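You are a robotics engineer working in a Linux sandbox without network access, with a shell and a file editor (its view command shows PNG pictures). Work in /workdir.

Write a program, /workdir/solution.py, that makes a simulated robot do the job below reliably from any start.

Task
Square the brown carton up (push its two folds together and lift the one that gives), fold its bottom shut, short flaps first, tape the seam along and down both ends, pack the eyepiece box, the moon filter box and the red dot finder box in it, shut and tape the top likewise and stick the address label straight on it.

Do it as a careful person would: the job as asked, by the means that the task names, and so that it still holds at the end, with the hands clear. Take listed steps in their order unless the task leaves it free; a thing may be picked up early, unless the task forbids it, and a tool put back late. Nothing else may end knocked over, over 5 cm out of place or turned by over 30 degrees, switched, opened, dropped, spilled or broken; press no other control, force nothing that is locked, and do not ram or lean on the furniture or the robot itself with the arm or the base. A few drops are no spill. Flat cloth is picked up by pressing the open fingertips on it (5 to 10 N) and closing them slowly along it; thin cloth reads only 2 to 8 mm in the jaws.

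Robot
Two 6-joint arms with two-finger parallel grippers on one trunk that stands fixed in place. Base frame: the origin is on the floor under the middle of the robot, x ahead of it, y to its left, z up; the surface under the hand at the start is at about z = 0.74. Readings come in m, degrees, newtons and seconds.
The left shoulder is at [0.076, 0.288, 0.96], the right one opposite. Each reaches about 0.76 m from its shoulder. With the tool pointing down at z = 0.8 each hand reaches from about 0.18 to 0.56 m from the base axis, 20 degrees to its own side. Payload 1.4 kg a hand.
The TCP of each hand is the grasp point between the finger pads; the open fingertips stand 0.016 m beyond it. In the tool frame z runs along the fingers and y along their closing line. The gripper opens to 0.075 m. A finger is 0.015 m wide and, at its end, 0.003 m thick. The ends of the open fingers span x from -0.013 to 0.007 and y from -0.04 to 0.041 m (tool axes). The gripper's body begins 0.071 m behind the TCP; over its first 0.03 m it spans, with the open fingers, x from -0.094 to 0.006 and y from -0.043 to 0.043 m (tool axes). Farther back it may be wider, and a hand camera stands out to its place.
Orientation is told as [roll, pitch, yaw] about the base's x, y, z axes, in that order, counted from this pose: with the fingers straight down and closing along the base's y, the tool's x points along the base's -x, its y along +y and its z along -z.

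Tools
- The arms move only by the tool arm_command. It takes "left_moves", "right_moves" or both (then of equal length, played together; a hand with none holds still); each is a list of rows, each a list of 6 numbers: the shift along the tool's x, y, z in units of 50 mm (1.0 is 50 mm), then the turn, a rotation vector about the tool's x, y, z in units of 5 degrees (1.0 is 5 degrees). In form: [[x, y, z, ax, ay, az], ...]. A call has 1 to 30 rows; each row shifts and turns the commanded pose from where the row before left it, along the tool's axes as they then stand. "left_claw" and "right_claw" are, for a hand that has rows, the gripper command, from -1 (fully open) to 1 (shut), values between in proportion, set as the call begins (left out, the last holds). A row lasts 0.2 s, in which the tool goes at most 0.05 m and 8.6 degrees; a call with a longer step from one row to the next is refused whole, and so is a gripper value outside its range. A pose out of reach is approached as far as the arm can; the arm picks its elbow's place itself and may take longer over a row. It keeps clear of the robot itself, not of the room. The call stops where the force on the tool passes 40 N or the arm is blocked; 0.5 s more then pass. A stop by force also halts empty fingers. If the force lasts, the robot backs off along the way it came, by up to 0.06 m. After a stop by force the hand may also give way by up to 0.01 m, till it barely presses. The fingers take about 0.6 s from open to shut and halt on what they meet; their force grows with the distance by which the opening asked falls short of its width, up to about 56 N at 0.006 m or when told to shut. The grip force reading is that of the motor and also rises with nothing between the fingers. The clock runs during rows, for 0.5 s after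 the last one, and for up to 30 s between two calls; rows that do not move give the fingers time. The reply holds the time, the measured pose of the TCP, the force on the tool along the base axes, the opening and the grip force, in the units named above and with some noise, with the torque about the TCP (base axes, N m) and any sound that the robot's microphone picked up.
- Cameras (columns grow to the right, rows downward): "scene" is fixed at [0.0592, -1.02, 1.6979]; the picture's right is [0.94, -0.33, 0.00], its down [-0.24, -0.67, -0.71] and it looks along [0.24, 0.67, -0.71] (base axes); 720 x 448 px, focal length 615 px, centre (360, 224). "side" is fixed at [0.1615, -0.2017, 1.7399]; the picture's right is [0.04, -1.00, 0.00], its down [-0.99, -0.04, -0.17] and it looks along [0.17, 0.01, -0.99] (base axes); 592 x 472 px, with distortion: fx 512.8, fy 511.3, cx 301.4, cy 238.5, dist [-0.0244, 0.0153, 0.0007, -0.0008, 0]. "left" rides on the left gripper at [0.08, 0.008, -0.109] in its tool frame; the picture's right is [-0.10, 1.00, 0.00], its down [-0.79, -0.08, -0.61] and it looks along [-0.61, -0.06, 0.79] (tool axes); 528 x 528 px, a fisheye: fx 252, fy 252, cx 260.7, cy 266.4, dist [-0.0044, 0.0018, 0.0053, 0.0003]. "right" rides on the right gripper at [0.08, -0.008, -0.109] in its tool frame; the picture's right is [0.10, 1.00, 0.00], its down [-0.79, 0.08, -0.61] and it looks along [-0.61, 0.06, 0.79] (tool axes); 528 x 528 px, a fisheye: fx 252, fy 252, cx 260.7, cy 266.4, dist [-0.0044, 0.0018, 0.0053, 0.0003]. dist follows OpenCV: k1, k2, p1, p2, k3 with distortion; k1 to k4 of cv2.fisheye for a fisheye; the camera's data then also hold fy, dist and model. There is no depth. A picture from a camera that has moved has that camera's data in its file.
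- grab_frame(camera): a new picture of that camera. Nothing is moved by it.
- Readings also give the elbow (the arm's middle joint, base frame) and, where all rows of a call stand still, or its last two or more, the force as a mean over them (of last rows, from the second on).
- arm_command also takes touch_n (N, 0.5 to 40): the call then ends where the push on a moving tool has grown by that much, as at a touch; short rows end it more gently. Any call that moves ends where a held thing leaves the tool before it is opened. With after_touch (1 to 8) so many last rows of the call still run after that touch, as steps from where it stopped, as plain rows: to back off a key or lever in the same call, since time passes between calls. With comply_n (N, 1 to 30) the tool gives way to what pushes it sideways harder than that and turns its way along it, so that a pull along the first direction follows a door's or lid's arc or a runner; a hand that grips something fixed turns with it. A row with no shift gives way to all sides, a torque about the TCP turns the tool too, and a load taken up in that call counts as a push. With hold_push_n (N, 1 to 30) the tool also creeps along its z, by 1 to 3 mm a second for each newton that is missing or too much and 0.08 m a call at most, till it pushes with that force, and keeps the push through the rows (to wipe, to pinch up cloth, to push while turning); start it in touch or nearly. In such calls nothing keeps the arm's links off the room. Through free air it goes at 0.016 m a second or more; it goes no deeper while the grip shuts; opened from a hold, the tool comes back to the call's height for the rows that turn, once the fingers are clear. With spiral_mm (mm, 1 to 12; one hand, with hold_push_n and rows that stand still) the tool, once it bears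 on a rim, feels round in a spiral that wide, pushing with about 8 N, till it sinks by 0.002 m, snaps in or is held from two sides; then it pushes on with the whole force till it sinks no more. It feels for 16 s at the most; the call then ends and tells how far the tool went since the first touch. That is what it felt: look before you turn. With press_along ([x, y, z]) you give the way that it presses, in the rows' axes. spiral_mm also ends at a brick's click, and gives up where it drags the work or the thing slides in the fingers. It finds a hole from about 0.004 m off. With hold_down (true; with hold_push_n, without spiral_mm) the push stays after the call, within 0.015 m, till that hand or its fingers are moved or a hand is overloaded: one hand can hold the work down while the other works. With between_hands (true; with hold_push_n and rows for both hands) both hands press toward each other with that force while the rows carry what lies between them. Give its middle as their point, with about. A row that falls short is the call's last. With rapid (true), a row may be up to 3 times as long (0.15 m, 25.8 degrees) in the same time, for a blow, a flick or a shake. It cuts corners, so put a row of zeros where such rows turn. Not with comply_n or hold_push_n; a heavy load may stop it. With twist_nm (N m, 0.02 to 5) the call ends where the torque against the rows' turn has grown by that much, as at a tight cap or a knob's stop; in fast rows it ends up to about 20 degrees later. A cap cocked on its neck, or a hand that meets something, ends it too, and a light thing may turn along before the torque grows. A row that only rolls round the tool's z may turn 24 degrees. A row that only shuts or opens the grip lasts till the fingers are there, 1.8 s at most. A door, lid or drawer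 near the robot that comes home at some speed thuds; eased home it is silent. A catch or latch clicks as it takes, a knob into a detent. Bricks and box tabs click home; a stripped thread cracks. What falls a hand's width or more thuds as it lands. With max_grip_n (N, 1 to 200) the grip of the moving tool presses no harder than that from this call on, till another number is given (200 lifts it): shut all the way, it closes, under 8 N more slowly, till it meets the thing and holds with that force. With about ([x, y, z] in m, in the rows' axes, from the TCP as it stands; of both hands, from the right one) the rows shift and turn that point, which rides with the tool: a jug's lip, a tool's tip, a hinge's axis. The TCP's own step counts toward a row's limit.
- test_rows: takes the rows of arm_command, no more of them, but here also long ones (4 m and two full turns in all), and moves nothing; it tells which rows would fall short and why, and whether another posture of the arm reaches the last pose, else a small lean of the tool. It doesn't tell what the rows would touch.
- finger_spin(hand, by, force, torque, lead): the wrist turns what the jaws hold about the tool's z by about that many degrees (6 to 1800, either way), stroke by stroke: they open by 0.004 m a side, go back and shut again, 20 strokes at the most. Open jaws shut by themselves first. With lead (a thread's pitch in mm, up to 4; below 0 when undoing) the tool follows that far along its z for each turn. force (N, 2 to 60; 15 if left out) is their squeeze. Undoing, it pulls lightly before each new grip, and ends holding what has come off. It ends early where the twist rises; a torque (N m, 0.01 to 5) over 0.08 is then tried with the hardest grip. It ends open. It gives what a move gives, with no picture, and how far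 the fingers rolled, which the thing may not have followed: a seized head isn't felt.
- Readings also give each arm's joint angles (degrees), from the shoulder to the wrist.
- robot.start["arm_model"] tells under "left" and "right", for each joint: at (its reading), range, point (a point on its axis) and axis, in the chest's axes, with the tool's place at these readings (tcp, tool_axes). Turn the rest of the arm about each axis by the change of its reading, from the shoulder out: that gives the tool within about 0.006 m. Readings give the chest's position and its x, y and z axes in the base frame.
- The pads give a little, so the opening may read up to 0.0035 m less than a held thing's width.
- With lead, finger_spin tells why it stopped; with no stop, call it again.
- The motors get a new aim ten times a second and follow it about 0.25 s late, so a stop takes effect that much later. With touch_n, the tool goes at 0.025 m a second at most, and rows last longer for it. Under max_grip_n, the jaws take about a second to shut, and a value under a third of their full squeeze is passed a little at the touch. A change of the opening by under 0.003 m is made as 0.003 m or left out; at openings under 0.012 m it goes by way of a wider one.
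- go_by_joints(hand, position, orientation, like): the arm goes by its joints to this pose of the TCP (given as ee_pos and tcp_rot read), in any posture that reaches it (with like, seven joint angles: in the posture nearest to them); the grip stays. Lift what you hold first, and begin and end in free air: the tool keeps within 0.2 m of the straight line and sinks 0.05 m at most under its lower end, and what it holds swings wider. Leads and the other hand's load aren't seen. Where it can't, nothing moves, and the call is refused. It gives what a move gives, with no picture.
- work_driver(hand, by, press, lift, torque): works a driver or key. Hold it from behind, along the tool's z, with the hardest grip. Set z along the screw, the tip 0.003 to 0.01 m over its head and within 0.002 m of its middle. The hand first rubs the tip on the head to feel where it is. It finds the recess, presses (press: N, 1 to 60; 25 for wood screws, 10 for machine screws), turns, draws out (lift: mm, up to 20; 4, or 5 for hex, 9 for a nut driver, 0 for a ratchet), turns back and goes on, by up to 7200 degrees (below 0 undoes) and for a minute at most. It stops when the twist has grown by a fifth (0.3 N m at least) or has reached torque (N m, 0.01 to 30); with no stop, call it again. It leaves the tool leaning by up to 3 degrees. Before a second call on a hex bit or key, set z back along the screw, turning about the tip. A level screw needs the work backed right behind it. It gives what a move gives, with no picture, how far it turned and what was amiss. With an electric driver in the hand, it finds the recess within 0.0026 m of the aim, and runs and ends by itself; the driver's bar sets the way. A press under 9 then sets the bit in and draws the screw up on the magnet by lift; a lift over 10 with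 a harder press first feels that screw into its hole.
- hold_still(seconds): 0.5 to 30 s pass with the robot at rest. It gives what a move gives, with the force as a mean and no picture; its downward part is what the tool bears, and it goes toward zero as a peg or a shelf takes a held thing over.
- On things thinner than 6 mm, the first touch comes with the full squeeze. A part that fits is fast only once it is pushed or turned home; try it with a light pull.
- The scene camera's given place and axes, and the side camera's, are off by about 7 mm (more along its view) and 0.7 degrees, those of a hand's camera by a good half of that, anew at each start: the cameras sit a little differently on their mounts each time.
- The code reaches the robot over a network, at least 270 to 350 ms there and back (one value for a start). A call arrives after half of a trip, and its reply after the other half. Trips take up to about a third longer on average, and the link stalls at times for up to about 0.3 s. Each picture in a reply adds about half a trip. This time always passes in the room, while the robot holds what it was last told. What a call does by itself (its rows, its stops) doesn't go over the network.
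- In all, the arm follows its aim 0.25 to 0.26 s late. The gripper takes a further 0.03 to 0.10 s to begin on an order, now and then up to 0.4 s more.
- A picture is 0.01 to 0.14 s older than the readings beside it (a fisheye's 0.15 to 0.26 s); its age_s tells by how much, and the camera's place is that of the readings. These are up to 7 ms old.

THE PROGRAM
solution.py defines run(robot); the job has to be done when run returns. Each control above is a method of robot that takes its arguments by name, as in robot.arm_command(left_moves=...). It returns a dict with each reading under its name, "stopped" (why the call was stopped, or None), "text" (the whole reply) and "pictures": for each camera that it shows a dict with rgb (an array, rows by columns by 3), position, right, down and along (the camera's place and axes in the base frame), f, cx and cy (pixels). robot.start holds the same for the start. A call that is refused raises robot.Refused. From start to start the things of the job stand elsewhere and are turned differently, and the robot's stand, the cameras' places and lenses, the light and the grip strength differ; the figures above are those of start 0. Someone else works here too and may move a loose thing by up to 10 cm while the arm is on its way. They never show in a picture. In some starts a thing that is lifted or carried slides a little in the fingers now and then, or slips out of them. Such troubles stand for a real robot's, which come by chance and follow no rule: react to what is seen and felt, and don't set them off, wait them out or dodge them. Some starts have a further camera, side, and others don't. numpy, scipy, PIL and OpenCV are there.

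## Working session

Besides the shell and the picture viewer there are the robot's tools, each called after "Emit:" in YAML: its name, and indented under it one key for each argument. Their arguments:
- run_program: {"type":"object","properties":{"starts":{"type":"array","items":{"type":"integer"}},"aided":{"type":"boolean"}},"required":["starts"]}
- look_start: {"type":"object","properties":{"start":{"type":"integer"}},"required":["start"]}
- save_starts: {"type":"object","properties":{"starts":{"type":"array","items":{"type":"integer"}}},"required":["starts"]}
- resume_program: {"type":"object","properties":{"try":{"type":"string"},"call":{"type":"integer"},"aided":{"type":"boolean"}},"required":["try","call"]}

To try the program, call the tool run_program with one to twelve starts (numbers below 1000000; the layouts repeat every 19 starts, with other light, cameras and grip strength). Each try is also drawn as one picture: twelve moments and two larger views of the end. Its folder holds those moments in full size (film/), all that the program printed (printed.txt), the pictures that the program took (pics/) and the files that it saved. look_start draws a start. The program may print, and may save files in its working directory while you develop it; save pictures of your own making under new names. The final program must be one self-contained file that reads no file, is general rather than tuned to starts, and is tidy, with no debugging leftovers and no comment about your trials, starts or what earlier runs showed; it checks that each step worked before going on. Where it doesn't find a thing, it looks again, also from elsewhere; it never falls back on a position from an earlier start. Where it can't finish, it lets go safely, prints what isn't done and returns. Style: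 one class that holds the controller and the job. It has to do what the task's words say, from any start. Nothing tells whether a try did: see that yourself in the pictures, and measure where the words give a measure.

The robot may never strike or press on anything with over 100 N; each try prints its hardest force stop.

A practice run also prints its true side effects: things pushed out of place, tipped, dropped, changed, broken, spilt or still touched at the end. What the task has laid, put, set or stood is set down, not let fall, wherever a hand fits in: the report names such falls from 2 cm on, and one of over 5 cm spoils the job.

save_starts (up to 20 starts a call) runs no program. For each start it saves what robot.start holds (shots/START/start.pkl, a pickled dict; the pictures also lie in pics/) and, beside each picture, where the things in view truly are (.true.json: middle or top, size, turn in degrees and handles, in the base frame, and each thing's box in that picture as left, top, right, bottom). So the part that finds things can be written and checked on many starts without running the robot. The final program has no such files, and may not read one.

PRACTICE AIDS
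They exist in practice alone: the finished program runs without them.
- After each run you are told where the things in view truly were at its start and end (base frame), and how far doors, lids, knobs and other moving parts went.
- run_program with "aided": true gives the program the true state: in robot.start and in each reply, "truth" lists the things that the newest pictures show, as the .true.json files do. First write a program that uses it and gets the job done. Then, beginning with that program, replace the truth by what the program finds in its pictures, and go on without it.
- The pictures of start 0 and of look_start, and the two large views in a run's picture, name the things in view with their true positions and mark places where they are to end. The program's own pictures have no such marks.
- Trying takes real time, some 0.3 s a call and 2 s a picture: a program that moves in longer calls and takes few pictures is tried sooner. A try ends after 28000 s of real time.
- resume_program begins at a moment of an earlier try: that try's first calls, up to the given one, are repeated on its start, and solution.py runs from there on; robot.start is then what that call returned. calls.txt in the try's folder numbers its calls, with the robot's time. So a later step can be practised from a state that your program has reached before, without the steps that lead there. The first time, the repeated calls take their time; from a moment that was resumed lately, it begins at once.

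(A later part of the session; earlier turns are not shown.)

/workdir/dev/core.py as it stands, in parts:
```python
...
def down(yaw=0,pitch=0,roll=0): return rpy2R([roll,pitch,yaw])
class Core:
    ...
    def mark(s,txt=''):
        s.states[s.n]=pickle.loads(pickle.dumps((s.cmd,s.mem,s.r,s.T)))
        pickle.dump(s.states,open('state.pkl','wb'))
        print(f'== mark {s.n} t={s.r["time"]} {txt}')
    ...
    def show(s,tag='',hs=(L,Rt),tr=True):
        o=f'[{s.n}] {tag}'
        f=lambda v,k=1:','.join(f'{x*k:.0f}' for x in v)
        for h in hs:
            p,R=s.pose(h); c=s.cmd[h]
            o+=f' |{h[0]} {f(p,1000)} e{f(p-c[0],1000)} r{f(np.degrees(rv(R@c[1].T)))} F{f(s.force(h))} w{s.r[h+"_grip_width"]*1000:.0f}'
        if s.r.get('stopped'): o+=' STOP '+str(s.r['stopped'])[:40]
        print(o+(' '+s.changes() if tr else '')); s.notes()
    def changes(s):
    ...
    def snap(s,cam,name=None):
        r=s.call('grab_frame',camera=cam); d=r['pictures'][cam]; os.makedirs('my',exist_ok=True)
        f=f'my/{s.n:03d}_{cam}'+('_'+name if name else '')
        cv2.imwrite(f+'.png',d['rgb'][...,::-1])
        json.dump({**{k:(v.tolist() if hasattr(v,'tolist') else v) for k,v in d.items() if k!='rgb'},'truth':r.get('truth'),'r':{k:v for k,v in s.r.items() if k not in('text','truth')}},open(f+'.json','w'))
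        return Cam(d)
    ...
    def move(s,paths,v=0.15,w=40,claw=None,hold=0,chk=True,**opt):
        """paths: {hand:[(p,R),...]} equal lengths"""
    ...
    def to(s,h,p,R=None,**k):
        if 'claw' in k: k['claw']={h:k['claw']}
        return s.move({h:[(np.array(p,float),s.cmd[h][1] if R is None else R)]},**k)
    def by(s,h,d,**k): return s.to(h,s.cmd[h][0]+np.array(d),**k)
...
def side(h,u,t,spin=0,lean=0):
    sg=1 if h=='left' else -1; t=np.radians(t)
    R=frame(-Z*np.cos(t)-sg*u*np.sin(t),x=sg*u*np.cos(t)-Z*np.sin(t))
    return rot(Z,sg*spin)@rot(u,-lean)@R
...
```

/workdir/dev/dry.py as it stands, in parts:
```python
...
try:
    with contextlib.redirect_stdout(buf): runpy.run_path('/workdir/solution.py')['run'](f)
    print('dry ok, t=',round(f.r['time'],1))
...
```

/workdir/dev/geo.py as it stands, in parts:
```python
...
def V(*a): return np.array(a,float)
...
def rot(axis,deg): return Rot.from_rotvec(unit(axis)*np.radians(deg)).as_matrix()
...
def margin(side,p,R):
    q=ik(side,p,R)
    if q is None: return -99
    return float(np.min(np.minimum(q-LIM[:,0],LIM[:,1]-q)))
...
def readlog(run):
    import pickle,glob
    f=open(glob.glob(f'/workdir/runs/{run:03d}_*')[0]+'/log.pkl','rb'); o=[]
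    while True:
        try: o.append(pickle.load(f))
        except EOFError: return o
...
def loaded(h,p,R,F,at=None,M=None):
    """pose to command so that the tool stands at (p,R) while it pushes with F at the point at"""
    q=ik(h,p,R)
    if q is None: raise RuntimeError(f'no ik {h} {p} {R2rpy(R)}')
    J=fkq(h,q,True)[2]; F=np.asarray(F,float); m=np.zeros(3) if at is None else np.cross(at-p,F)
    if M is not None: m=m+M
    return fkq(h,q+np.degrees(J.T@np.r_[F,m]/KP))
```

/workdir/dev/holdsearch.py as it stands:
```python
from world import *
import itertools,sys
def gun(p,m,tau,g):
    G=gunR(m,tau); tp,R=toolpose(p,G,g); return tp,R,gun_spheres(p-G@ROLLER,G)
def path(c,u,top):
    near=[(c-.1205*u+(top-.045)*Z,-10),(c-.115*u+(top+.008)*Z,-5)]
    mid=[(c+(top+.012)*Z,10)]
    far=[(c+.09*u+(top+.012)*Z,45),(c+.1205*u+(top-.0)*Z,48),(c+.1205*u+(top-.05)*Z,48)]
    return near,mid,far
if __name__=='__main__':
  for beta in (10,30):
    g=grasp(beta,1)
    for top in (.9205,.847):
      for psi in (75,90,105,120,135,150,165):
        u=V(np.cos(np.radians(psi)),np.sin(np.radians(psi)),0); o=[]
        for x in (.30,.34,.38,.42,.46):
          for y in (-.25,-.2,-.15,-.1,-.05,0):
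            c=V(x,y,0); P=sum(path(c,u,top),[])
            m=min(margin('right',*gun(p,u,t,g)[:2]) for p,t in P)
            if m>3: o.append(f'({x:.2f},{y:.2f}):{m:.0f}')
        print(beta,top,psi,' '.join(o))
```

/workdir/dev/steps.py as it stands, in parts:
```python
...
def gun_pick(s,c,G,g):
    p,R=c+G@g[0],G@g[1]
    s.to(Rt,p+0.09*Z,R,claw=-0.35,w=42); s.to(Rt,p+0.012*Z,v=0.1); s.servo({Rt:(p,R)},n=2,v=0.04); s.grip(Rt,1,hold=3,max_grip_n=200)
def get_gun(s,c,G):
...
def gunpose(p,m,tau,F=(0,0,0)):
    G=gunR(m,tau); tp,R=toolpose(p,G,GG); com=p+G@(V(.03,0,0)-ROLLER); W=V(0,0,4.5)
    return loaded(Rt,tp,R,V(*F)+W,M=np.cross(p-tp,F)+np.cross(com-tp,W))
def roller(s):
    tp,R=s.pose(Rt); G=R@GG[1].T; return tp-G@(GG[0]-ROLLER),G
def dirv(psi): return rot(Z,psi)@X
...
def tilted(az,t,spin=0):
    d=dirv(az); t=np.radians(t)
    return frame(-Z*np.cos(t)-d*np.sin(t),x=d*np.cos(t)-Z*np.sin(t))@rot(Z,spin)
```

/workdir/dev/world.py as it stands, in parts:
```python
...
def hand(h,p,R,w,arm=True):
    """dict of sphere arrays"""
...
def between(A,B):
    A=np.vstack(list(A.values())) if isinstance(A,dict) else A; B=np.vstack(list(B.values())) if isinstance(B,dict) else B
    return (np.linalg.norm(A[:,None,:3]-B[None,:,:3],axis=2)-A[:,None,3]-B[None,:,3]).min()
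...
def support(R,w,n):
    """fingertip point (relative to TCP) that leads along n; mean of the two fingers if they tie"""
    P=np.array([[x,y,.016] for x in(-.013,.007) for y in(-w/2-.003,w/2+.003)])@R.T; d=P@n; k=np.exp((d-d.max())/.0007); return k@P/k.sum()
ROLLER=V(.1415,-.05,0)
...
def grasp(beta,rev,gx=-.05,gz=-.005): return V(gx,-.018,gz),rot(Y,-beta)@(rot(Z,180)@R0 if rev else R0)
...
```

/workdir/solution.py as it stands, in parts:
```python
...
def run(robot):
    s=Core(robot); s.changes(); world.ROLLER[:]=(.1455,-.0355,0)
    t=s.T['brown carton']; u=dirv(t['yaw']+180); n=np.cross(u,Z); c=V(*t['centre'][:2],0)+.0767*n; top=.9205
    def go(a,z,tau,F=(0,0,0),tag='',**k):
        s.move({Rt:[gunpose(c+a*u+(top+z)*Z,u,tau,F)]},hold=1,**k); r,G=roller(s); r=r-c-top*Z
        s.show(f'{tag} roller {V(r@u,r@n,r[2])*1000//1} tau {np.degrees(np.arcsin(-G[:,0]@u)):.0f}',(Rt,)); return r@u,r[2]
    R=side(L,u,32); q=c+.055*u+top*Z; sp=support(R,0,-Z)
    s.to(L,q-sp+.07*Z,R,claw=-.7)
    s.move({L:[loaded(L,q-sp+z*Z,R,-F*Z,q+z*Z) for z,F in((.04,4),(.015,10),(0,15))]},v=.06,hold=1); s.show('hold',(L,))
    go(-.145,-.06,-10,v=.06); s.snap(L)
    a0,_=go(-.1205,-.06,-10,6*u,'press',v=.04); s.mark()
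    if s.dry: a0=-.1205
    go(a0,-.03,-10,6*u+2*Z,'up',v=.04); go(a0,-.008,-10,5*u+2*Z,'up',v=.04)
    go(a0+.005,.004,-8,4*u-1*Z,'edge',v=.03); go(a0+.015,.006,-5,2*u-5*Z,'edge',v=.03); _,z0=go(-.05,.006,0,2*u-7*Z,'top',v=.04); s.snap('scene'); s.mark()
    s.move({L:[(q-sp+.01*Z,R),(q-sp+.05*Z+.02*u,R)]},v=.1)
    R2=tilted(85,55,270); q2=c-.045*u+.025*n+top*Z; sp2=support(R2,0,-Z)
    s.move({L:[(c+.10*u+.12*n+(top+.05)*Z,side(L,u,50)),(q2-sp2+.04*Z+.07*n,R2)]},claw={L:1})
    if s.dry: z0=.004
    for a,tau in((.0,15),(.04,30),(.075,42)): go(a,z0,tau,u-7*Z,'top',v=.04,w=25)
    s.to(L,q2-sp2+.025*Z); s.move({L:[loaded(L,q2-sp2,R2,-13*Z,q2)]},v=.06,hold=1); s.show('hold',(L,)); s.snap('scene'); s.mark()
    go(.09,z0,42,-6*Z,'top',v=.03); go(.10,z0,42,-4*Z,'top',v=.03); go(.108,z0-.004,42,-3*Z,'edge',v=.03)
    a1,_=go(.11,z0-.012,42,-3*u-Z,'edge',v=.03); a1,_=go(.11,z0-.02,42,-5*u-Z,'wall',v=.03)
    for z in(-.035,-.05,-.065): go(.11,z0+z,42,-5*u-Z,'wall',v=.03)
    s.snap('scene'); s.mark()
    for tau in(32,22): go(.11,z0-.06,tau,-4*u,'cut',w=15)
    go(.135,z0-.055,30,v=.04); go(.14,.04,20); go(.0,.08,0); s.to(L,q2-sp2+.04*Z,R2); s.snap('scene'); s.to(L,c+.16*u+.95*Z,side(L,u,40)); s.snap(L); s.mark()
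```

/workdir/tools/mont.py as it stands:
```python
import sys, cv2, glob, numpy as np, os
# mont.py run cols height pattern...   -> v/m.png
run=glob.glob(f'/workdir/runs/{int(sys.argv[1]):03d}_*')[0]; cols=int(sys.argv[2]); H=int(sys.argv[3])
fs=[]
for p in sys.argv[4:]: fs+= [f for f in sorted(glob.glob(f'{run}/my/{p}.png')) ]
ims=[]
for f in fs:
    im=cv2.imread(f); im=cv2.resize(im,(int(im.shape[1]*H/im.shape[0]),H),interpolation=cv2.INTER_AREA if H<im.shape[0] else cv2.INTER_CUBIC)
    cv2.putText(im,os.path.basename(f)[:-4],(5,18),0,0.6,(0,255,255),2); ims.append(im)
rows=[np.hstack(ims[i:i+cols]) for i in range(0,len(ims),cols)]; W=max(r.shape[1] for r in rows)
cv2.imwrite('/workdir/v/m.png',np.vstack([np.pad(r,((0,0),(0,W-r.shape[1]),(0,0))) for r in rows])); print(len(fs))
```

```bash
cd /workdir/dev; cat > /tmp/t.py <<'EOF'
import sys; sys.path.insert(0,'/workdir/dev')
from steps import *
from holdsearch import gun,path
import itertools
g=grasp(10,1)
for psi in (135,145):
  cases=[]
  for top,(x,y) in itertools.product((.9205,.847),((.35,-.16),(.41,-.14),(.48,-.11))):
    u=dirv(psi); c=V(x,y,0); near,mid,far=path(c,u,top); o=[]
    for p,t in far:
        tp,R,S=gun(p,u,t-4,g); o.append(np.vstack([S,*hand('right',tp,R,.022).values()])[::2])
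    cases.append((c,top,np.vstack(o)))
  n=np.cross(u,Z); res=[]
  for a,nn,az,t,sp in itertools.product((-.03,.02),(.02,.04),(75,90,105,120),(40,50,60),(0,270,315)):
    R=tilted(az,t,sp); ms=[];ds=[];lag=0
    for c,top,O in cases:
        q=c+a*u+nn*n+top*Z; p=q-support(R,0,-Z); m=min(margin(L,p,R),margin(L,p+.025*Z,R))
        if m>0: p1,R1=loaded(L,p,R,-13*Z,q); m=min(m,margin(L,p1,R1)); lag=max(lag,np.linalg.norm(p1-p))
        ms.append(round(m))
        if m<5: break
        ds.append(round(1000*between(np.vstack(list(hand(L,p,R,0).values()))[::2],O)))
    if min(ms)>=5: res.append((min(ds),min(ms),a,nn,az,t,sp,round(lag,3),ds))
  res.sort(reverse=True)
  for r in res[:5]: print(psi,r)
EOF
python3 /tmp/t.py
```

```text
135 (39, 36, 0.02, 0.04, 90, 60, 270, np.float64(0.09), [39, 39, 39, 39, 39, 39])
135 (37, 37, 0.02, 0.04, 90, 60, 315, np.float64(0.09), [38, 38, 37, 38, 38, 38])
135 (27, 32, 0.02, 0.04, 90, 50, 270, np.float64(0.089), [27, 27, 27, 27, 27, 27])
135 (23, 48, 0.02, 0.04, 105, 60, 315, np.float64(0.106), [23, 23, 23, 23, 23, 23])
135 (21, 50, -0.03, 0.04, 105, 60, 315, np.float64(0.115), [42, 42, 21, 42, 42, 33])
145 (59, 49, -0.03, 0.04, 105, 60, 315, np.float64(0.113), [59, 59, 59, 59, 59, 59])
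145 (57, 25, -0.03, 0.04, 105, 50, 315, np.float64(0.106), [57, 57, 57, 57, 57, 57])
145 (50, 36, 0.02, 0.04, 90, 60, 270, np.float64(0.089), [50, 50, 50, 50, 50, 50])
145 (48, 51, -0.03, 0.02, 105, 60, 315, np.float64(0.117), [48, 48, 48, 48, 48, 48])
145 (48, 36, 0.02, 0.04, 90, 50, 270, np.float64(0.087), [48, 48, 48, 48, 48, 48])
```

```bash
cd /workdir; python3 - <<'EOF'
s=open('solution.py').read()
s=s.replace("R2=tilted(85,55,270); q2=c-.045*u+.025*n+top*Z","R2=tilted(90,58,270); q2=c+.01*u+.042*n+top*Z")
s=s.replace("[(c+.10*u+.12*n+(top+.05)*Z,side(L,u,50)),(q2-sp2+.04*Z+.07*n,R2)]","[(q2-sp2+.03*Z+.06*Y,R2)]")
open('solution.py','w').write(s)
EOF
python3 dev/dry.py 42 182
```

```text
resume 042_start4 182
dry ok, t= 441.5
```

Emit:
resume_program:
  try: "042_start4"
  call: 182
  aided: true

```text
start 4: the program ran to its end; ended at 443 s after 37 calls; force stops 0; side effects: parcel back bottom is still touched; picture: runs/043_start4/film.png
truly, at the start (base frame, m): brown carton middle [0.44, -0.12, 0.742], turned -90.0 degrees; eyepiece box middle [0.439, 0.325, 0.771], turned -99.0 degrees; brown carton inside top [0.395, -0.12, 0.818], turned -90.0 degrees; moon filter box middle [0.428, 0.256, 0.761], turned -99.0 degrees; red dot finder box middle [0.417, 0.187, 0.769], turned -99.0 degrees; address label middle [0.564, 0.16, 0.815], turned -90.0 degrees; brown carton left bottom flap middle [0.355, -0.09, 0.748], turned to 0.0 degrees (shut 90.0, open 0.0); brown carton front bottom flap middle [0.351, -0.12, 0.742], turned to 0.0 degrees (shut 90.0, open 0.0); goods board middle [0.428, 0.256, 0.744], turned -99.0 degrees; brown carton left wall middle [0.44, -0.09, 0.748], turned to 2.0 degrees (shut 90.0, open 0.0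); brown carton back bottom flap middle [0.351, -0.27, 0.751], turned to 0.0 degrees (shut 90.0, open 0.0); brown carton right bottom flap middle [0.355, -0.3, 0.744], turned to -0.0 degrees (shut 90.0, open 0.0); brown carton back wall middle [0.44, -0.27, 0.751], turned to 178.0 degrees (shut 90.0, open 0.0); brown carton left top flap middle [0.525, -0.09, 0.748], turned to 0.0 degrees (shut 90.0, open 0.0); brown carton front top flap middle [0.529, -0.12, 0.742], turned to 0.0 degrees (shut 90.0, open 0.0); brown carton right wall middle [0.44, -0.3, 0.744], turned to 2.0 degrees (shut 90.0, open 0.0)
truly, at the end (base frame, m): brown carton middle [0.324, -0.158, 0.866], turned -20.0 degrees; eyepiece box middle [0.439, 0.325, 0.771], turned -99.0 degrees; brown carton inside top [0.35, -0.086, 0.911], turned -20.0 degrees; moon filter box middle [0.428, 0.256, 0.761], turned -99.0 degrees; red dot finder box middle [0.417, 0.187, 0.769], turned -99.0 degrees; address label middle [0.564, 0.16, 0.815], turned -90.0 degrees; brown carton left bottom flap middle [0.287, -0.062, 0.915], turned to 87.7 degrees (shut 90.0, open 0.0); brown carton back bottom flap middle [0.367, -0.046, 0.934], turned to 64.4 degrees (shut 90.0, open 0.0); brown carton front bottom flap middle [0.334, -0.129, 0.94], turned to 52.9 degrees (shut 90.0, open 0.0); brown carton left wall middle [0.251, -0.049, 0.866], turned to 89.3 degrees (shut 90.0, open 0.0); brown carton back wall middle [0.379, -0.014, 0.866], turned to 90.7 degrees (shut 90.0, open 0.0); brown carton right bottom flap middle [0.416, -0.109, 0.914], turned to 88.3 degrees (shut 90.0, open 0.0); brown carton left top flap middle [0.252, -0.049, 0.782], turned to 1.0 degrees (shut 90.0, open 0.0); brown carton right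 wall middle [0.452, -0.123, 0.866], turned to 89.3 degrees (shut 90.0, open 0.0); brown carton back top flap middle [0.379, -0.014, 0.778], turned to 0.6 degrees (shut 90.0, open 0.0); brown carton front top flap middle [0.324, -0.157, 0.778], turned to 1.3 degrees (shut 90.0, open 0.0)
truly, parts that move: brown carton left bottom flap turns from 90 (shut) to 0 (open) degrees: 0 at the start, 0 to 90 on the way, 87.7 at the end; brown carton front bottom flap turns from 90 (shut) to 0 (open) degrees: 0 at the start, 0 to 90.3 on the way, 52.9 at the end; brown carton left wall turns from 90 (shut) to 0 (open) degrees: 2 at the start, 2 to 90.5 on the way, 89.3 at the end; brown carton back bottom flap turns from 90 (shut) to 0 (open) degrees: 0 at the start, 0 to 90.3 on the way, 64.4 at the end; brown carton right bottom flap turns from 90 (shut) to 0 (open) degrees: -0 at the start, -0 to 90 on the way, 88.3 at the end; brown carton back wall turns from 90 (shut) to 0 (open) degrees: 178 at the start, 89.5 to 178 on the way, 90.7 at the end; brown carton left top flap turns from 90 (shut) to 0 (open) degrees: 0 at the start, 0 to 1.1 on the way, 1 at the end; brown carton front top flap turns from 90 (shut) to 0 (open) degrees: 0 at the start, 0 to 1.7 on the way, 1.3 at the end
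[184] hold |l 373,-93,936 e34,-36,68 r-11,-10,1 F0,-1,16 w63 lB=90 bB=88 fB=90 rB=90 bT=0 fT=1
[185]  roller [-165.   10.  -97.] tau -7 |r 572,-271,1016 e6,-3,-64 r0,2,-0 F3,-1,-1 w0 
[187] press roller [-39. -12. -97.] tau -24 |r 519,-225,995 e5,-4,-61 r-0,2,-1 F2,-0,0 w0 
== mark 187 t=381.9 
[188] up roller [ 31.  -6. -56.] tau -21 |r 463,-169,1041 e8,-2,-56 r0,2,-0 F1,-0,-1 w0 
[189] up roller [ 22.  -2. -38.] tau -20 |r 466,-172,1062 e6,-1,-62 r1,3,-0 F-0,0,-2 w0 
[190] edge roller [ 13.  -4. -38.] tau -16 |r 464,-172,1066 e7,-2,-59 r1,3,-0 F1,0,0 w0 
[191] edge roller [  2.  -6. -52.] tau -11 |r 460,-168,1057 e7,-1,-55 r1,3,-0 F2,-0,0 w0 
[192] top roller [-12. -17. -63.] tau -8 |r 459,-173,1048 e3,1,-51 r1,2,-0 F-1,-0,-0 w0 
== mark 193 t=391.4 
[196] top roller [  29.  -25. -144.] tau 8 |r 388,-110,972 e4,1,-52 r1,3,-1 F1,0,-0 w0 C=359,-184,866,-45,90 fB=53 bB=52 lB=88 rB=88
[197] top roller [  65.  -17. -139.] tau 24 |r 324,-48,966 e3,2,-46 r1,2,-0 F-0,-0,1 w0 
[198] top roller [  96.   -8. -134.] tau 36 |r 275,-0,955 e3,-1,-48 r0,2,-0 F-1,-2,1 w0 
[200] hold |l 433,-84,928 e14,-23,80 r-11,-6,-2 F-3,4,13 w0 C=358,-189,866,-46,90 bB=90 lB=90 rB=90 bT=2
== mark 201 t=412.2 
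[202] top roller [ 100.   -8. -127.] tau 38 |r 268,5,959 e3,-2,-49 r0,3,-0 F0,-2,0 w0 
[203] top roller [ 108.    2. -113.] tau 38 |r 265,14,972 e4,-1,-48 r0,3,-0 F-0,-1,1 w0 
[204] edge roller [ 114.    4. -113.] tau 39 |r 259,21,972 e4,-1,-50 r-0,3,-0 F-0,-1,-0 w0 
[205] edge roller [  89.   -4. -105.] tau 44 |r 268,12,970 e3,3,-47 r1,2,-0 F-0,0,0 w0 
[206] wall roller [  71.  -17. -107.] tau 46 |r 273,2,961 e2,3,-43 r1,2,0 F-0,-1,0 w0 
[207] wall roller [  71.  -17. -123.] tau 47 |r 273,2,944 e2,4,-44 r1,2,-0 F-0,-0,1 w0 
[208] wall roller [  71.  -18. -138.] tau 47 |r 272,2,929 e2,4,-44 r1,2,-0 F0,0,1 w0 
[209] wall roller [  69.  -19. -152.] tau 47 |r 273,0,914 e3,2,-43 r1,2,-0 F-0,-0,1 w0 
== mark 210 t=425.2 
[211] cut roller [  73.    2. -139.] tau 36 |r 296,-12,950 e4,3,-45 r0,2,-0 F0,1,-1 w0 
[212] cut roller [  69.   17. -132.] tau 27 |r 322,-31,972 e4,3,-46 r0,1,-0 F1,1,-0 w0 
[213]  roller [ 139.   19. -141.] tau 28 |r 269,18,962 e4,-1,-49 r-0,2,-0 F0,-1,0 w0 
[214]  roller [136.  25.  23.] tau 18 |r 293,-5,1135 e9,-0,-53 r-1,2,-1 F-0,0,-1 w0 
[215]  roller [-24.  21.  62.] tau 4 |r 443,-150,1179 e10,-4,-54 r-0,2,-1 F-1,1,0 w0 
== mark 219 t=442.1
```

```bash
cd /workdir; ls runs/043_start4/ runs/043_start4/film; tail -n +170 runs/043_start4/calls.txt | head -16 | cut -c1-170;  tail -n +170 runs/042_start4/calls.txt | head -14 | cut -c1-170; python3 - <<'EOF'
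import sys; sys.path.insert(0,'dev')
from geo import *
for run in (42,):
  for n,name,cmd,r in readlog(run):
    if 175<=n<=185: print(n,r['time'],r['right_grip_width'],r['right_finger_force'],r['right_ee_pos'],r['right_tcp_rot'],[l for l in r['text'].split('\n') if l.startswith('heard')])
EOF
```

```text
runs/043_start4/:
calls.txt
film
film.png
log.pkl
my
pics
printed.txt
solution.py
state.pkl

runs/043_start4/film:
00_318s.png
01_336s.png
02_336s.png
03_355s.png
04_376s.png
05_392s.png
06_392s.png
07_412s.png
08_425s.png
09_439s.png
10_439s.png
11_443s.png
170 342.5 s arm_command
171 344.7 s arm_command
172 346.9 s arm_command
173 348.9 s arm_command
174 350.7 s arm_command
175 352.1 s arm_command
176 355.4 s arm_command
177 358.4 s arm_command
178 360.0 s arm_command
179 361.2 s arm_command
180 363.0 s arm_command
181 365.0 s arm_command
182 370.4 s arm_command
183 372.6 s arm_command
184 376.4 s arm_command
185 378.4 s arm_command
170 342.5 s arm_command
171 344.7 s arm_command
172 346.9 s arm_command
173 348.9 s arm_command
174 350.7 s arm_command
175 352.1 s arm_command
176 355.4 s arm_command
177 358.4 s arm_command
178 360.0 s arm_command
179 361.2 s arm_command
180 363.0 s arm_command
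181 366.2 s arm_command
182 371.6 s arm_command
183 373.8 s arm_command
175 352.1 0.0508 0.1 [0.434, -0.538, 0.8484] [1.1, 0.7, 49.7] []
176 355.4 0.0508 0.0 [0.4382, -0.5383, 0.8774] [-0.1, 0.2, -39.5] []
177 358.4 0.0508 0.3 [0.462, -0.5104, 0.8469] [-1.1, 9.5, -125.9] []
178 360.0 0.0508 0.0 [0.4665, -0.5142, 0.7789] [0.5, 9.5, -125.8] []
179 361.2 0.0508 0.0 [0.4644, -0.5122, 0.7653] [0.6, 9.5, -125.8] []
180 363.0 0.0218 59.4 [0.466, -0.5123, 0.7652] [1.0, 9.9, -126.0] []
181 366.2 0.0218 60.1 [0.4553, -0.5117, 0.8551] [-2.5, 7.6, -126.7] []
182 371.6 0.0218 60.1 [0.5948, -0.3002, 1.0921] [46.7, -76.0, 0.8] []
183 373.8 0.0218 59.9 [0.5949, -0.3002, 1.0922] [46.7, -76.0, 0.8] []
185 379.2 0.0218 59.6 [0.5921, -0.3012, 1.0755] [49.2, -71.9, -2.6] []
```

View /workdir/runs/043_start4/film.png

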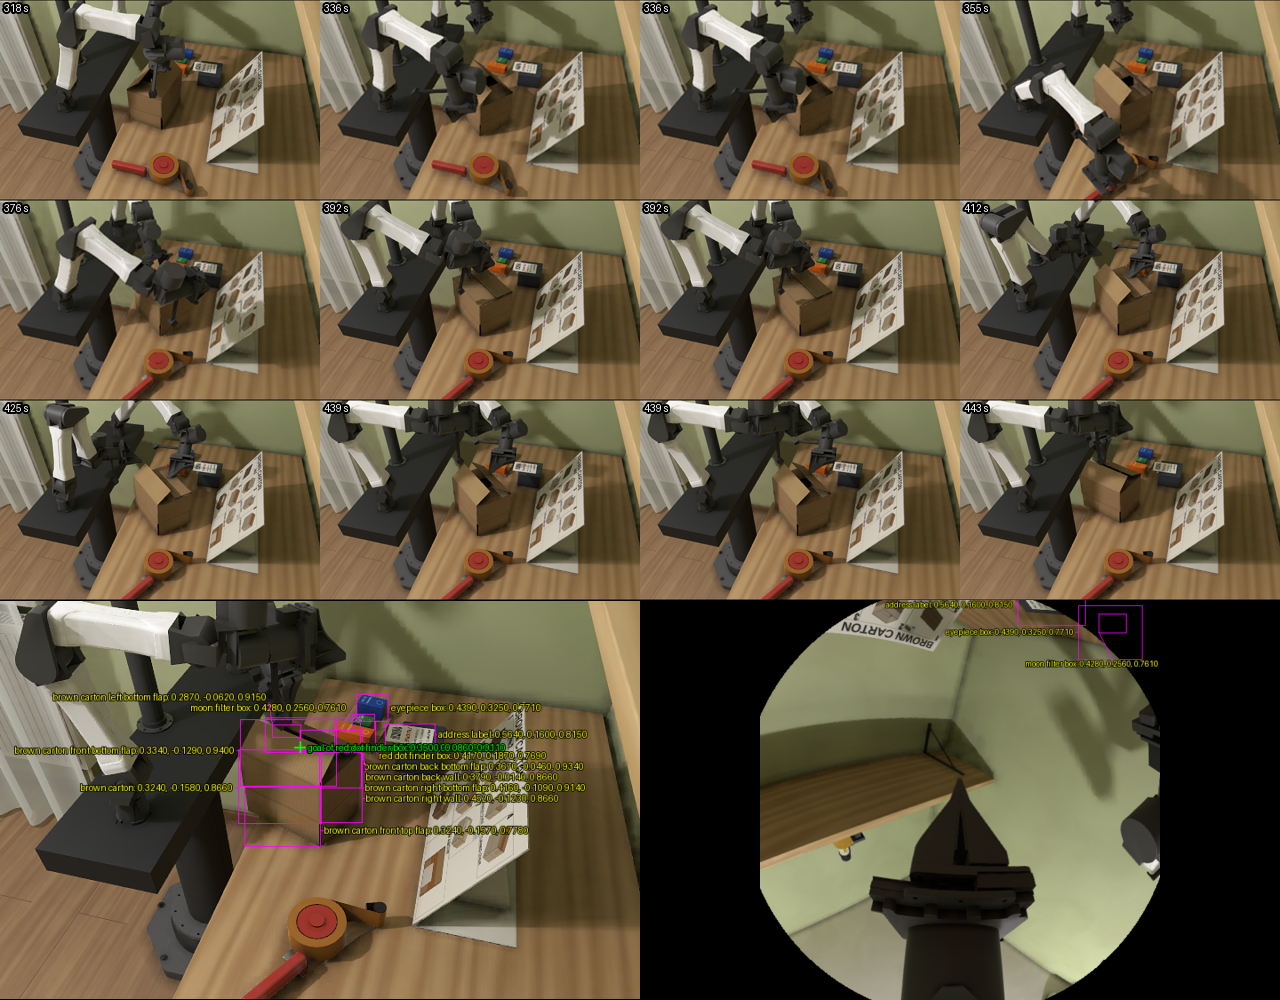

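```bash
cd /workdir
cat >> dev/steps.py <<'EOF'
def held(s): return s.dry or s.r['right_grip_width']>.012
def gun_truth(s):
    s.to(Rt,V(.40,-.42,.95),down(-30,-15),claw=-.35); s.snap(Rt); t=s.T['red tape gun']; print('gun',t['centre'],t['yaw'],t['tilt']); return V(*t['centre']),rot(Z,t['yaw'])
def gun_ready(s,c,G,ready):
    get_gun(s,c,G)
    for k in range(3):
        if held(s): s.by(Rt,.05*Z)
        if held(s): s.move({Rt:ready},hold=1)
        if held(s): return
        print('LOST'); s.by(Rt,.05*Z); c,G=gun_truth(s); gun_pick(s,c,G,grasp(10,1)); s.by(Rt,0.12*Z,v=0.06,hold=2)
EOF
python3 - <<'EOF'
s=open('/workdir/solution.py').read()
s=s.replace("""    s=Core(robot); s.changes(); world.ROLLER[:]=(.1455,-.0355,0)
""","""    s=Core(robot); s.changes(); world.ROLLER[:]=(.1455,-.0355,0)
    s.to(L,V(.33,.10,1.02),down(-30,-15))
""")
s=s.replace("""    R=side(L,u,32)""","""    gun_ready(s,V(.46,-.439,.769),np.eye(3),[gunpose(c-.175*u+.94*Z,u,-10)]); s.show('gun'); s.mark()
    R=side(L,u,32)""")
open('/workdir/solution.py','w').write(s)
EOF
python3 dev/dry.py 42 164
```

```text
resume 042_start4 164
dry ok, t= 443.1
```

Emit:
resume_program:
  try: "042_start4"
  call: 164
  aided: true

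```text
start 4: the program ran to its end; ended at 446 s after 57 calls; force stops 0; side effects: parcel gun is still touched; picture: runs/044_start4/film.png
truly, at the start (base frame, m): brown carton middle [0.44, -0.12, 0.742], turned -90.0 degrees; eyepiece box middle [0.439, 0.325, 0.771], turned -99.0 degrees; brown carton inside top [0.395, -0.12, 0.818], turned -90.0 degrees; moon filter box middle [0.428, 0.256, 0.761], turned -99.0 degrees; red dot finder box middle [0.417, 0.187, 0.769], turned -99.0 degrees; address label middle [0.564, 0.16, 0.815], turned -90.0 degrees; brown carton left bottom flap middle [0.355, -0.09, 0.748], turned to 0.0 degrees (shut 90.0, open 0.0); brown carton front bottom flap middle [0.351, -0.12, 0.742], turned to 0.0 degrees (shut 90.0, open 0.0); goods board middle [0.428, 0.256, 0.744], turned -99.0 degrees; brown carton left wall middle [0.44, -0.09, 0.748], turned to 2.0 degrees (shut 90.0, open 0.0); brown carton back bottom flap middle [0.351, -0.27, 0.751], turned to 0.0 degrees (shut 90.0, open 0.0); brown carton right bottom flap middle [0.355, -0.3, 0.744], turned to -0.0 degrees (shut 90.0, open 0.0); brown carton back wall middle [0.44, -0.27, 0.751], turned to 178.0 degrees (shut 90.0, open 0.0); brown carton left top flap middle [0.525, -0.09, 0.748], turned to 0.0 degrees (shut 90.0, open 0.0); brown carton front top flap middle [0.529, -0.12, 0.742], turned to 0.0 degrees (shut 90.0, open 0.0); brown carton right wall middle [0.44, -0.3, 0.744], turned to 2.0 degrees (shut 90.0, open 0.0)
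truly, at the end (base frame, m): brown carton middle [0.348, -0.19, 0.866], turned -46.0 degrees; eyepiece box middle [0.439, 0.325, 0.771], turned -99.0 degrees; brown carton inside top [0.404, -0.137, 0.911], turned -46.0 degrees; moon filter box middle [0.428, 0.256, 0.761], turned -99.0 degrees; red dot finder box middle [0.417, 0.187, 0.769], turned -99.0 degrees; address label middle [0.564, 0.16, 0.815], turned -90.0 degrees; red tape gun middle [0.442, -0.169, 1.151], turned -76.0 degrees; brown carton left wall middle [0.331, -0.06, 0.866], turned to 89.6 degrees (shut 90.0, open 0.0); brown carton left bottom flap middle [0.357, -0.087, 0.913], turned to 89.9 degrees (shut 90.0, open 0.0); brown carton front bottom flap middle [0.376, -0.163, 0.917], turned to 90.2 degrees (shut 90.0, open 0.0); brown carton back bottom flap middle [0.433, -0.111, 0.918], turned to 89.0 degrees (shut 90.0, open 0.0); brown carton left top flap middle [0.331, -0.06, 0.782], turned to 1.0 degrees (shut 90.0, open 0.0); brown carton back wall middle [0.46, -0.084, 0.866], turned to 90.4 degrees (shut 90.0, open 0.0); brown carton right bottom flap middle [0.452, -0.187, 0.913], turned to 89.9 degrees (shut 90.0, open 0.0); brown carton back top flap middle [0.46, -0.085, 0.778], turned to 0.9 degrees (shut 90.0, open 0.0); brown carton front top flap middle [0.349, -0.189, 0.778], turned to 0.6 degrees (shut 90.0, open 0.0)
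truly, parts that move: brown carton left bottom flap turns from 90 (shut) to 0 (open) degrees: 0 at the start, 0 to 90 on the way, 89.9 at the end; brown carton front bottom flap turns from 90 (shut) to 0 (open) degrees: 0 at the start, 0 to 90.3 on the way, 90.2 at the end; brown carton left wall turns from 90 (shut) to 0 (open) degrees: 2 at the start, 2 to 90.5 on the way, 89.6 at the end; brown carton back bottom flap turns from 90 (shut) to 0 (open) degrees: 0 at the start, 0 to 89 on the way, 89 at the end; brown carton right bottom flap turns from 90 (shut) to 0 (open) degrees: -0 at the start, -0 to 90 on the way, 89.9 at the end; brown carton back wall turns from 90 (shut) to 0 (open) degrees: 178 at the start, 89.5 to 178 on the way, 90.4 at the end; brown carton left top flap turns from 90 (shut) to 0 (open) degrees: 0 at the start, 0 to 1.1 on the way, 1 at the end; brown carton front top flap turns from 90 (shut) to 0 (open) degrees: 0 at the start, 0 to 1.7 on the way, 0.6 at the end
,-4,-7 F3,-5,-5 w22 G=546,-263,1049,148,89
     > heard: rip
[192] edge roller [-102.    0.    3.] tau -9 |r 529,-238,1114 e21,-21,-11 r-4,-4,-5 F2,-2,-2 w22 G=537,-253,1065,151,89
     > heard: rip
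[193] edge roller [-74.  -2.   6.] tau -9 |r 510,-217,1117 e5,-2,4 r1,-0,-0 F1,-0,1 w22 G=516,-231,1068,158,88
     > heard: rip
[194] top roller [-30.  -2.   5.] tau -4 |r 464,-176,1120 e8,-2,20 r1,-3,-0 F1,0,3 w22 G=473,-193,1073,-153,88
     > heard: rip
== mark 195 t=395.8 
[198] top roller [6. 4. 7.] tau 13 |r 398,-109,1122 e12,1,29 r2,-5,-1 F1,-0,3 w22 G=415,-136,1082,-49,88
     > heard: rip, rip
[199] top roller [46.  5.  8.] tau 28 |r 332,-48,1110 e10,0,29 r2,-4,-1 F2,-1,3 w22 G=356,-82,1079,-46,89
     > heard: rip
[200] top roller [83.  5.  8.] tau 40 |r 279,-0,1091 e7,-2,21 r1,-3,-1 F1,0,3 w22 G=307,-38,1069,-45,89
     > heard: rip
[202] hold |l 431,-83,929 e13,-22,81 r-12,-5,-3 F-2,4,13 w0 C=347,-190,866,-46,90
== mark 203 t=415.7 
[204] top roller [89.  1.  8.] tau 41 |r 270,6,1087 e5,-2,11 r-0,-2,-0 F0,-1,1 w22 G=297,-33,1067,-46,89
[205] top roller [93.  0.  8.] tau 43 |r 264,11,1085 e4,-4,-4 r-2,-1,-1 F1,-1,-2 w22 G=291,-28,1065,-47,89
[206] edge roller [100.   0.   8.] tau 43 |r 260,15,1085 e4,-5,-5 r-2,-0,-1 F0,-2,-2 w22 G=286,-23,1065,-46,89
     > heard: rip
[207] edge roller [84. -8.  9.] tau 45 |r 265,9,1079 e1,2,-8 r-1,2,0 F1,-0,-0 w22 G=289,-30,1062,-49,89
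[208] wall roller [ 67. -20.   7.] tau 48 |r 270,0,1069 e-0,2,-6 r-1,2,1 F0,0,-2 w22 G=292,-41,1055,-52,87
[209] wall roller [ 62. -15.   6.] tau 49 |r 273,-1,1067 e2,1,7 r-0,-0,0 F-0,0,2 w22 G=295,-42,1054,-51,89
[210] wall roller [ 55. -14.   6.] tau 51 |r 274,-2,1062 e4,-0,18 r-1,-2,0 F-1,1,4 w22 G=298,-44,1051,-50,90
[211] wall roller [ 50. -11.   4.] tau 53 |r 275,-1,1056 e5,0,27 r-2,-4,-0 F-1,1,8 w22 G=299,-45,1047,-51,91
== mark 212 t=428.6 
[213] cut roller [39. -7.  5.] tau 44 |r 300,-26,1080 e9,-11,13 r-4,-5,-3 F-2,-2,4 w22 G=322,-68,1062,-51,92
[214] cut roller [44. 15.  8.] tau 32 |r 323,-43,1104 e7,-7,15 r-1,-4,-2 F-1,-1,2 w22 C=349,-189,866,-46,90 G=345,-79,1075,-44,95
     > heard: snap, rip
[215]  roller [131.  13. -30.] tau 30 |r 267,14,1070 e3,-2,-12 r-2,1,-1 F-0,0,-4 w22 G=290,-20,1039,-45,90
     > heard: rip, rip
[216]  roller [139.   4.  41.] tau 20 |r 283,-3,1151 e-1,2,-37 r-5,4,0 F-0,-2,-6 w22 G=300,-32,1114,-50,87
[217]  roller [-4.  0. 81.] tau 1 |r 432,-149,1198 e-1,-3,-35 r-1,7,-1 F-1,0,-6 w22 G=442,-169,1151,-76,87
     > heard: snap
== mark 221 t=445.2
```

```bash
cd /workdir; head -22 runs/044_start4/printed.txt | cut -c1-150; python3 tools/mont.py 44 3 448 '*'
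```

```text
[175] staged |r 434,-539,848 e-5,1,-9 r0,1,-0 F-0,1,-0 w51 G=480,-462,769,55,0 yello=613,-598,743,0,0 red l=613,-723,743,0,0 yello=728,-566,747,-90,90
[184] gun |l 331,100,1021 e1,-0,1 r-0,-0,0 F-0,1,-1 w0 |r 585,-292,1131 e1,-4,-29 r1,6,-2 F-2,1,-5 w22 C=349,-189,866,-46,90 G=591,-305,1080,146,88 fB
== mark 184 t=374.0 
[186] hold |l 371,-95,936 e31,-39,68 r-12,-10,0 F-0,-0,16 w63 lB=90 bB=88 fB=90 rB=90 bT=0
[187]  roller [-148.   -2.  -66.] tau -11 |r 567,-273,1044 e0,-5,-36 r1,7,-1 F3,-1,-3 w22 G=572,-286,992,150,88
[189] press roller [-110.   -4.  -63.] tau -13 |r 544,-253,1044 e30,-32,-12 r-6,-7,-6 F6,-5,-4 w22 G=549,-267,994,149,88
== mark 189 t=386.1 
[190] up roller [-110.   -1.  -33.] tau -11 |r 539,-247,1076 e34,-34,-21 r-7,-7,-7 F4,-4,-6 w22 G=546,-263,1026,148,88
     > heard: rip
[191] up roller [-111.   -1.  -11.] tau -11 |r 539,-247,1099 e28,-30,-25 r-6,-4,-7 F3,-5,-5 w22 G=546,-263,1049,148,89
     > heard: rip
[192] edge roller [-102.    0.    3.] tau -9 |r 529,-238,1114 e21,-21,-11 r-4,-4,-5 F2,-2,-2 w22 G=537,-253,1065,151,89
     > heard: rip
[193] edge roller [-74.  -2.   6.] tau -9 |r 510,-217,1117 e5,-2,4 r1,-0,-0 F1,-0,1 w22 G=516,-231,1068,158,88
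     > heard: rip
[194] top roller [-30.  -2.   5.] tau -4 |r 464,-176,1120 e8,-2,20 r1,-3,-0 F1,0,3 w22 G=473,-193,1073,-153,88
     > heard: rip
== mark 195 t=395.8 
[198] top roller [6. 4. 7.] tau 13 |r 398,-109,1122 e12,1,29 r2,-5,-1 F1,-0,3 w22 G=415,-136,1082,-49,88
     > heard: rip, rip
[199] top roller [46.  5.  8.] tau 28 |r 332,-48,1110 e10,0,29 r2,-4,-1 F2,-1,3 w22 G=356,-82,1079,-46,89
     > heard: rip
6
```

View /workdir/v/m.png

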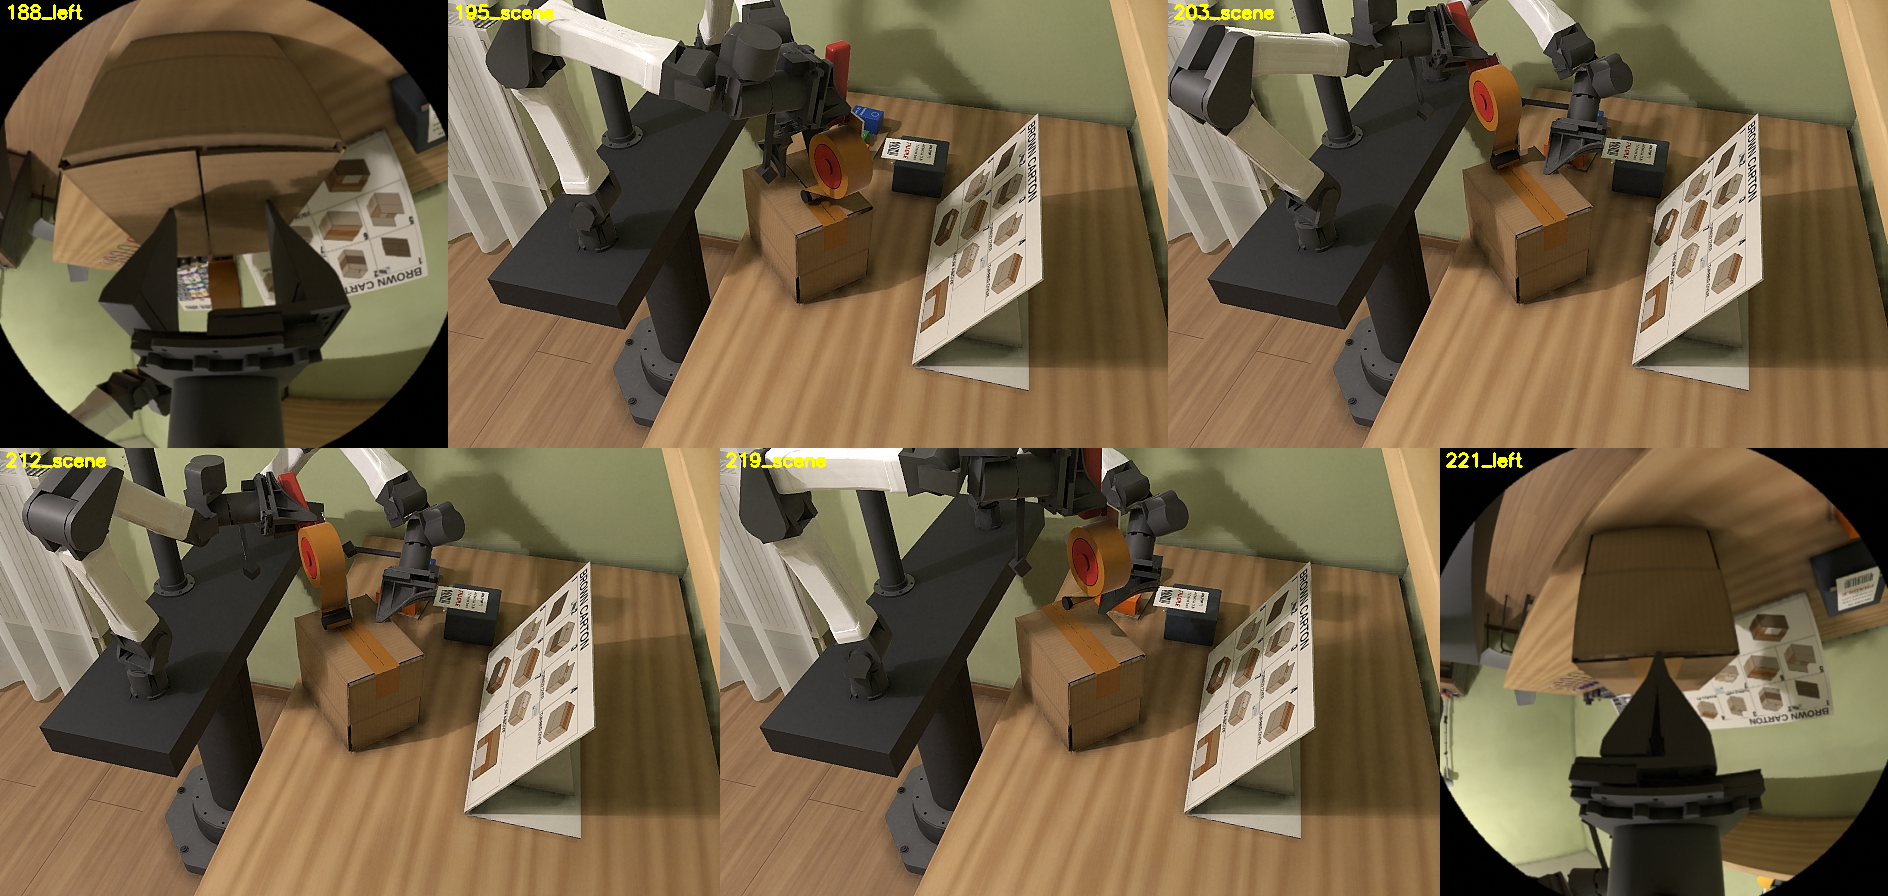

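```bash
cd /workdir
cat > solution.py <<'EOF'
import sys; sys.path.insert(0,'/workdir/dev')
from steps import *
import world
def run(robot):
    s=Core(robot); s.changes(); world.ROLLER[:]=(.1455,-.0355,0)
    t=s.T['brown carton']; u=dirv(t['yaw']+180); n=np.cross(u,Z); c=V(*t['centre'][:2],0)+.0767*n; top=.9205
    def go(a,z,tau,F=(0,0,0),tag='',**k):
        s.move({Rt:[gunpose(c+a*u+(top+z)*Z,u,tau,F)]},hold=1,**k); r,G=roller(s); r=r-c-top*Z
        s.show(f'{tag} roller {V(r@u,r@n,r[2])*1000//1} tau {np.degrees(np.arcsin(-G[:,0]@u)):.0f}',(Rt,)); return r@u,r[2]
    if not held(s): return
    R2=tilted(90,58,270); q2=c+.01*u+.042*n+top*Z; sp2=support(R2,0,-Z)
    z0=.007
    for a in np.arange(.095,.15,.008):
        a1,z1=go(a,z0,42,-4.5*Z,'top',v=.04)
        if z1<z0-.010: break
    if s.dry: a1=.12
    go(a1,z0-.02,42,-Z,'edge',v=.03)
    a1,_=go(a1-.002,z0-.022,42,-4*u,'wall',v=.03)
    if s.dry: a1=.12
    for z in(-.035,-.05,-.065,-.075): go(a1,z0+z,42,-5*u-Z,'wall',v=.03)
    s.snap('scene'); s.mark()
    for tau in(32,22): go(a1,z0-.06,tau,-4*u,'cut',w=15)
    go(a1+.025,z0-.055,30,v=.04); go(.14,.04,20); go(.0,.08,0); s.to(L,q2-sp2+.04*Z,R2); s.snap('scene'); s.to(L,c+.16*u+.95*Z,side(L,u,40)); s.snap(L); s.mark()
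EOF
python3 dev/dry.py 44 203
```

```text
resume 044_start4 203
dry ok, t= 452.9
```

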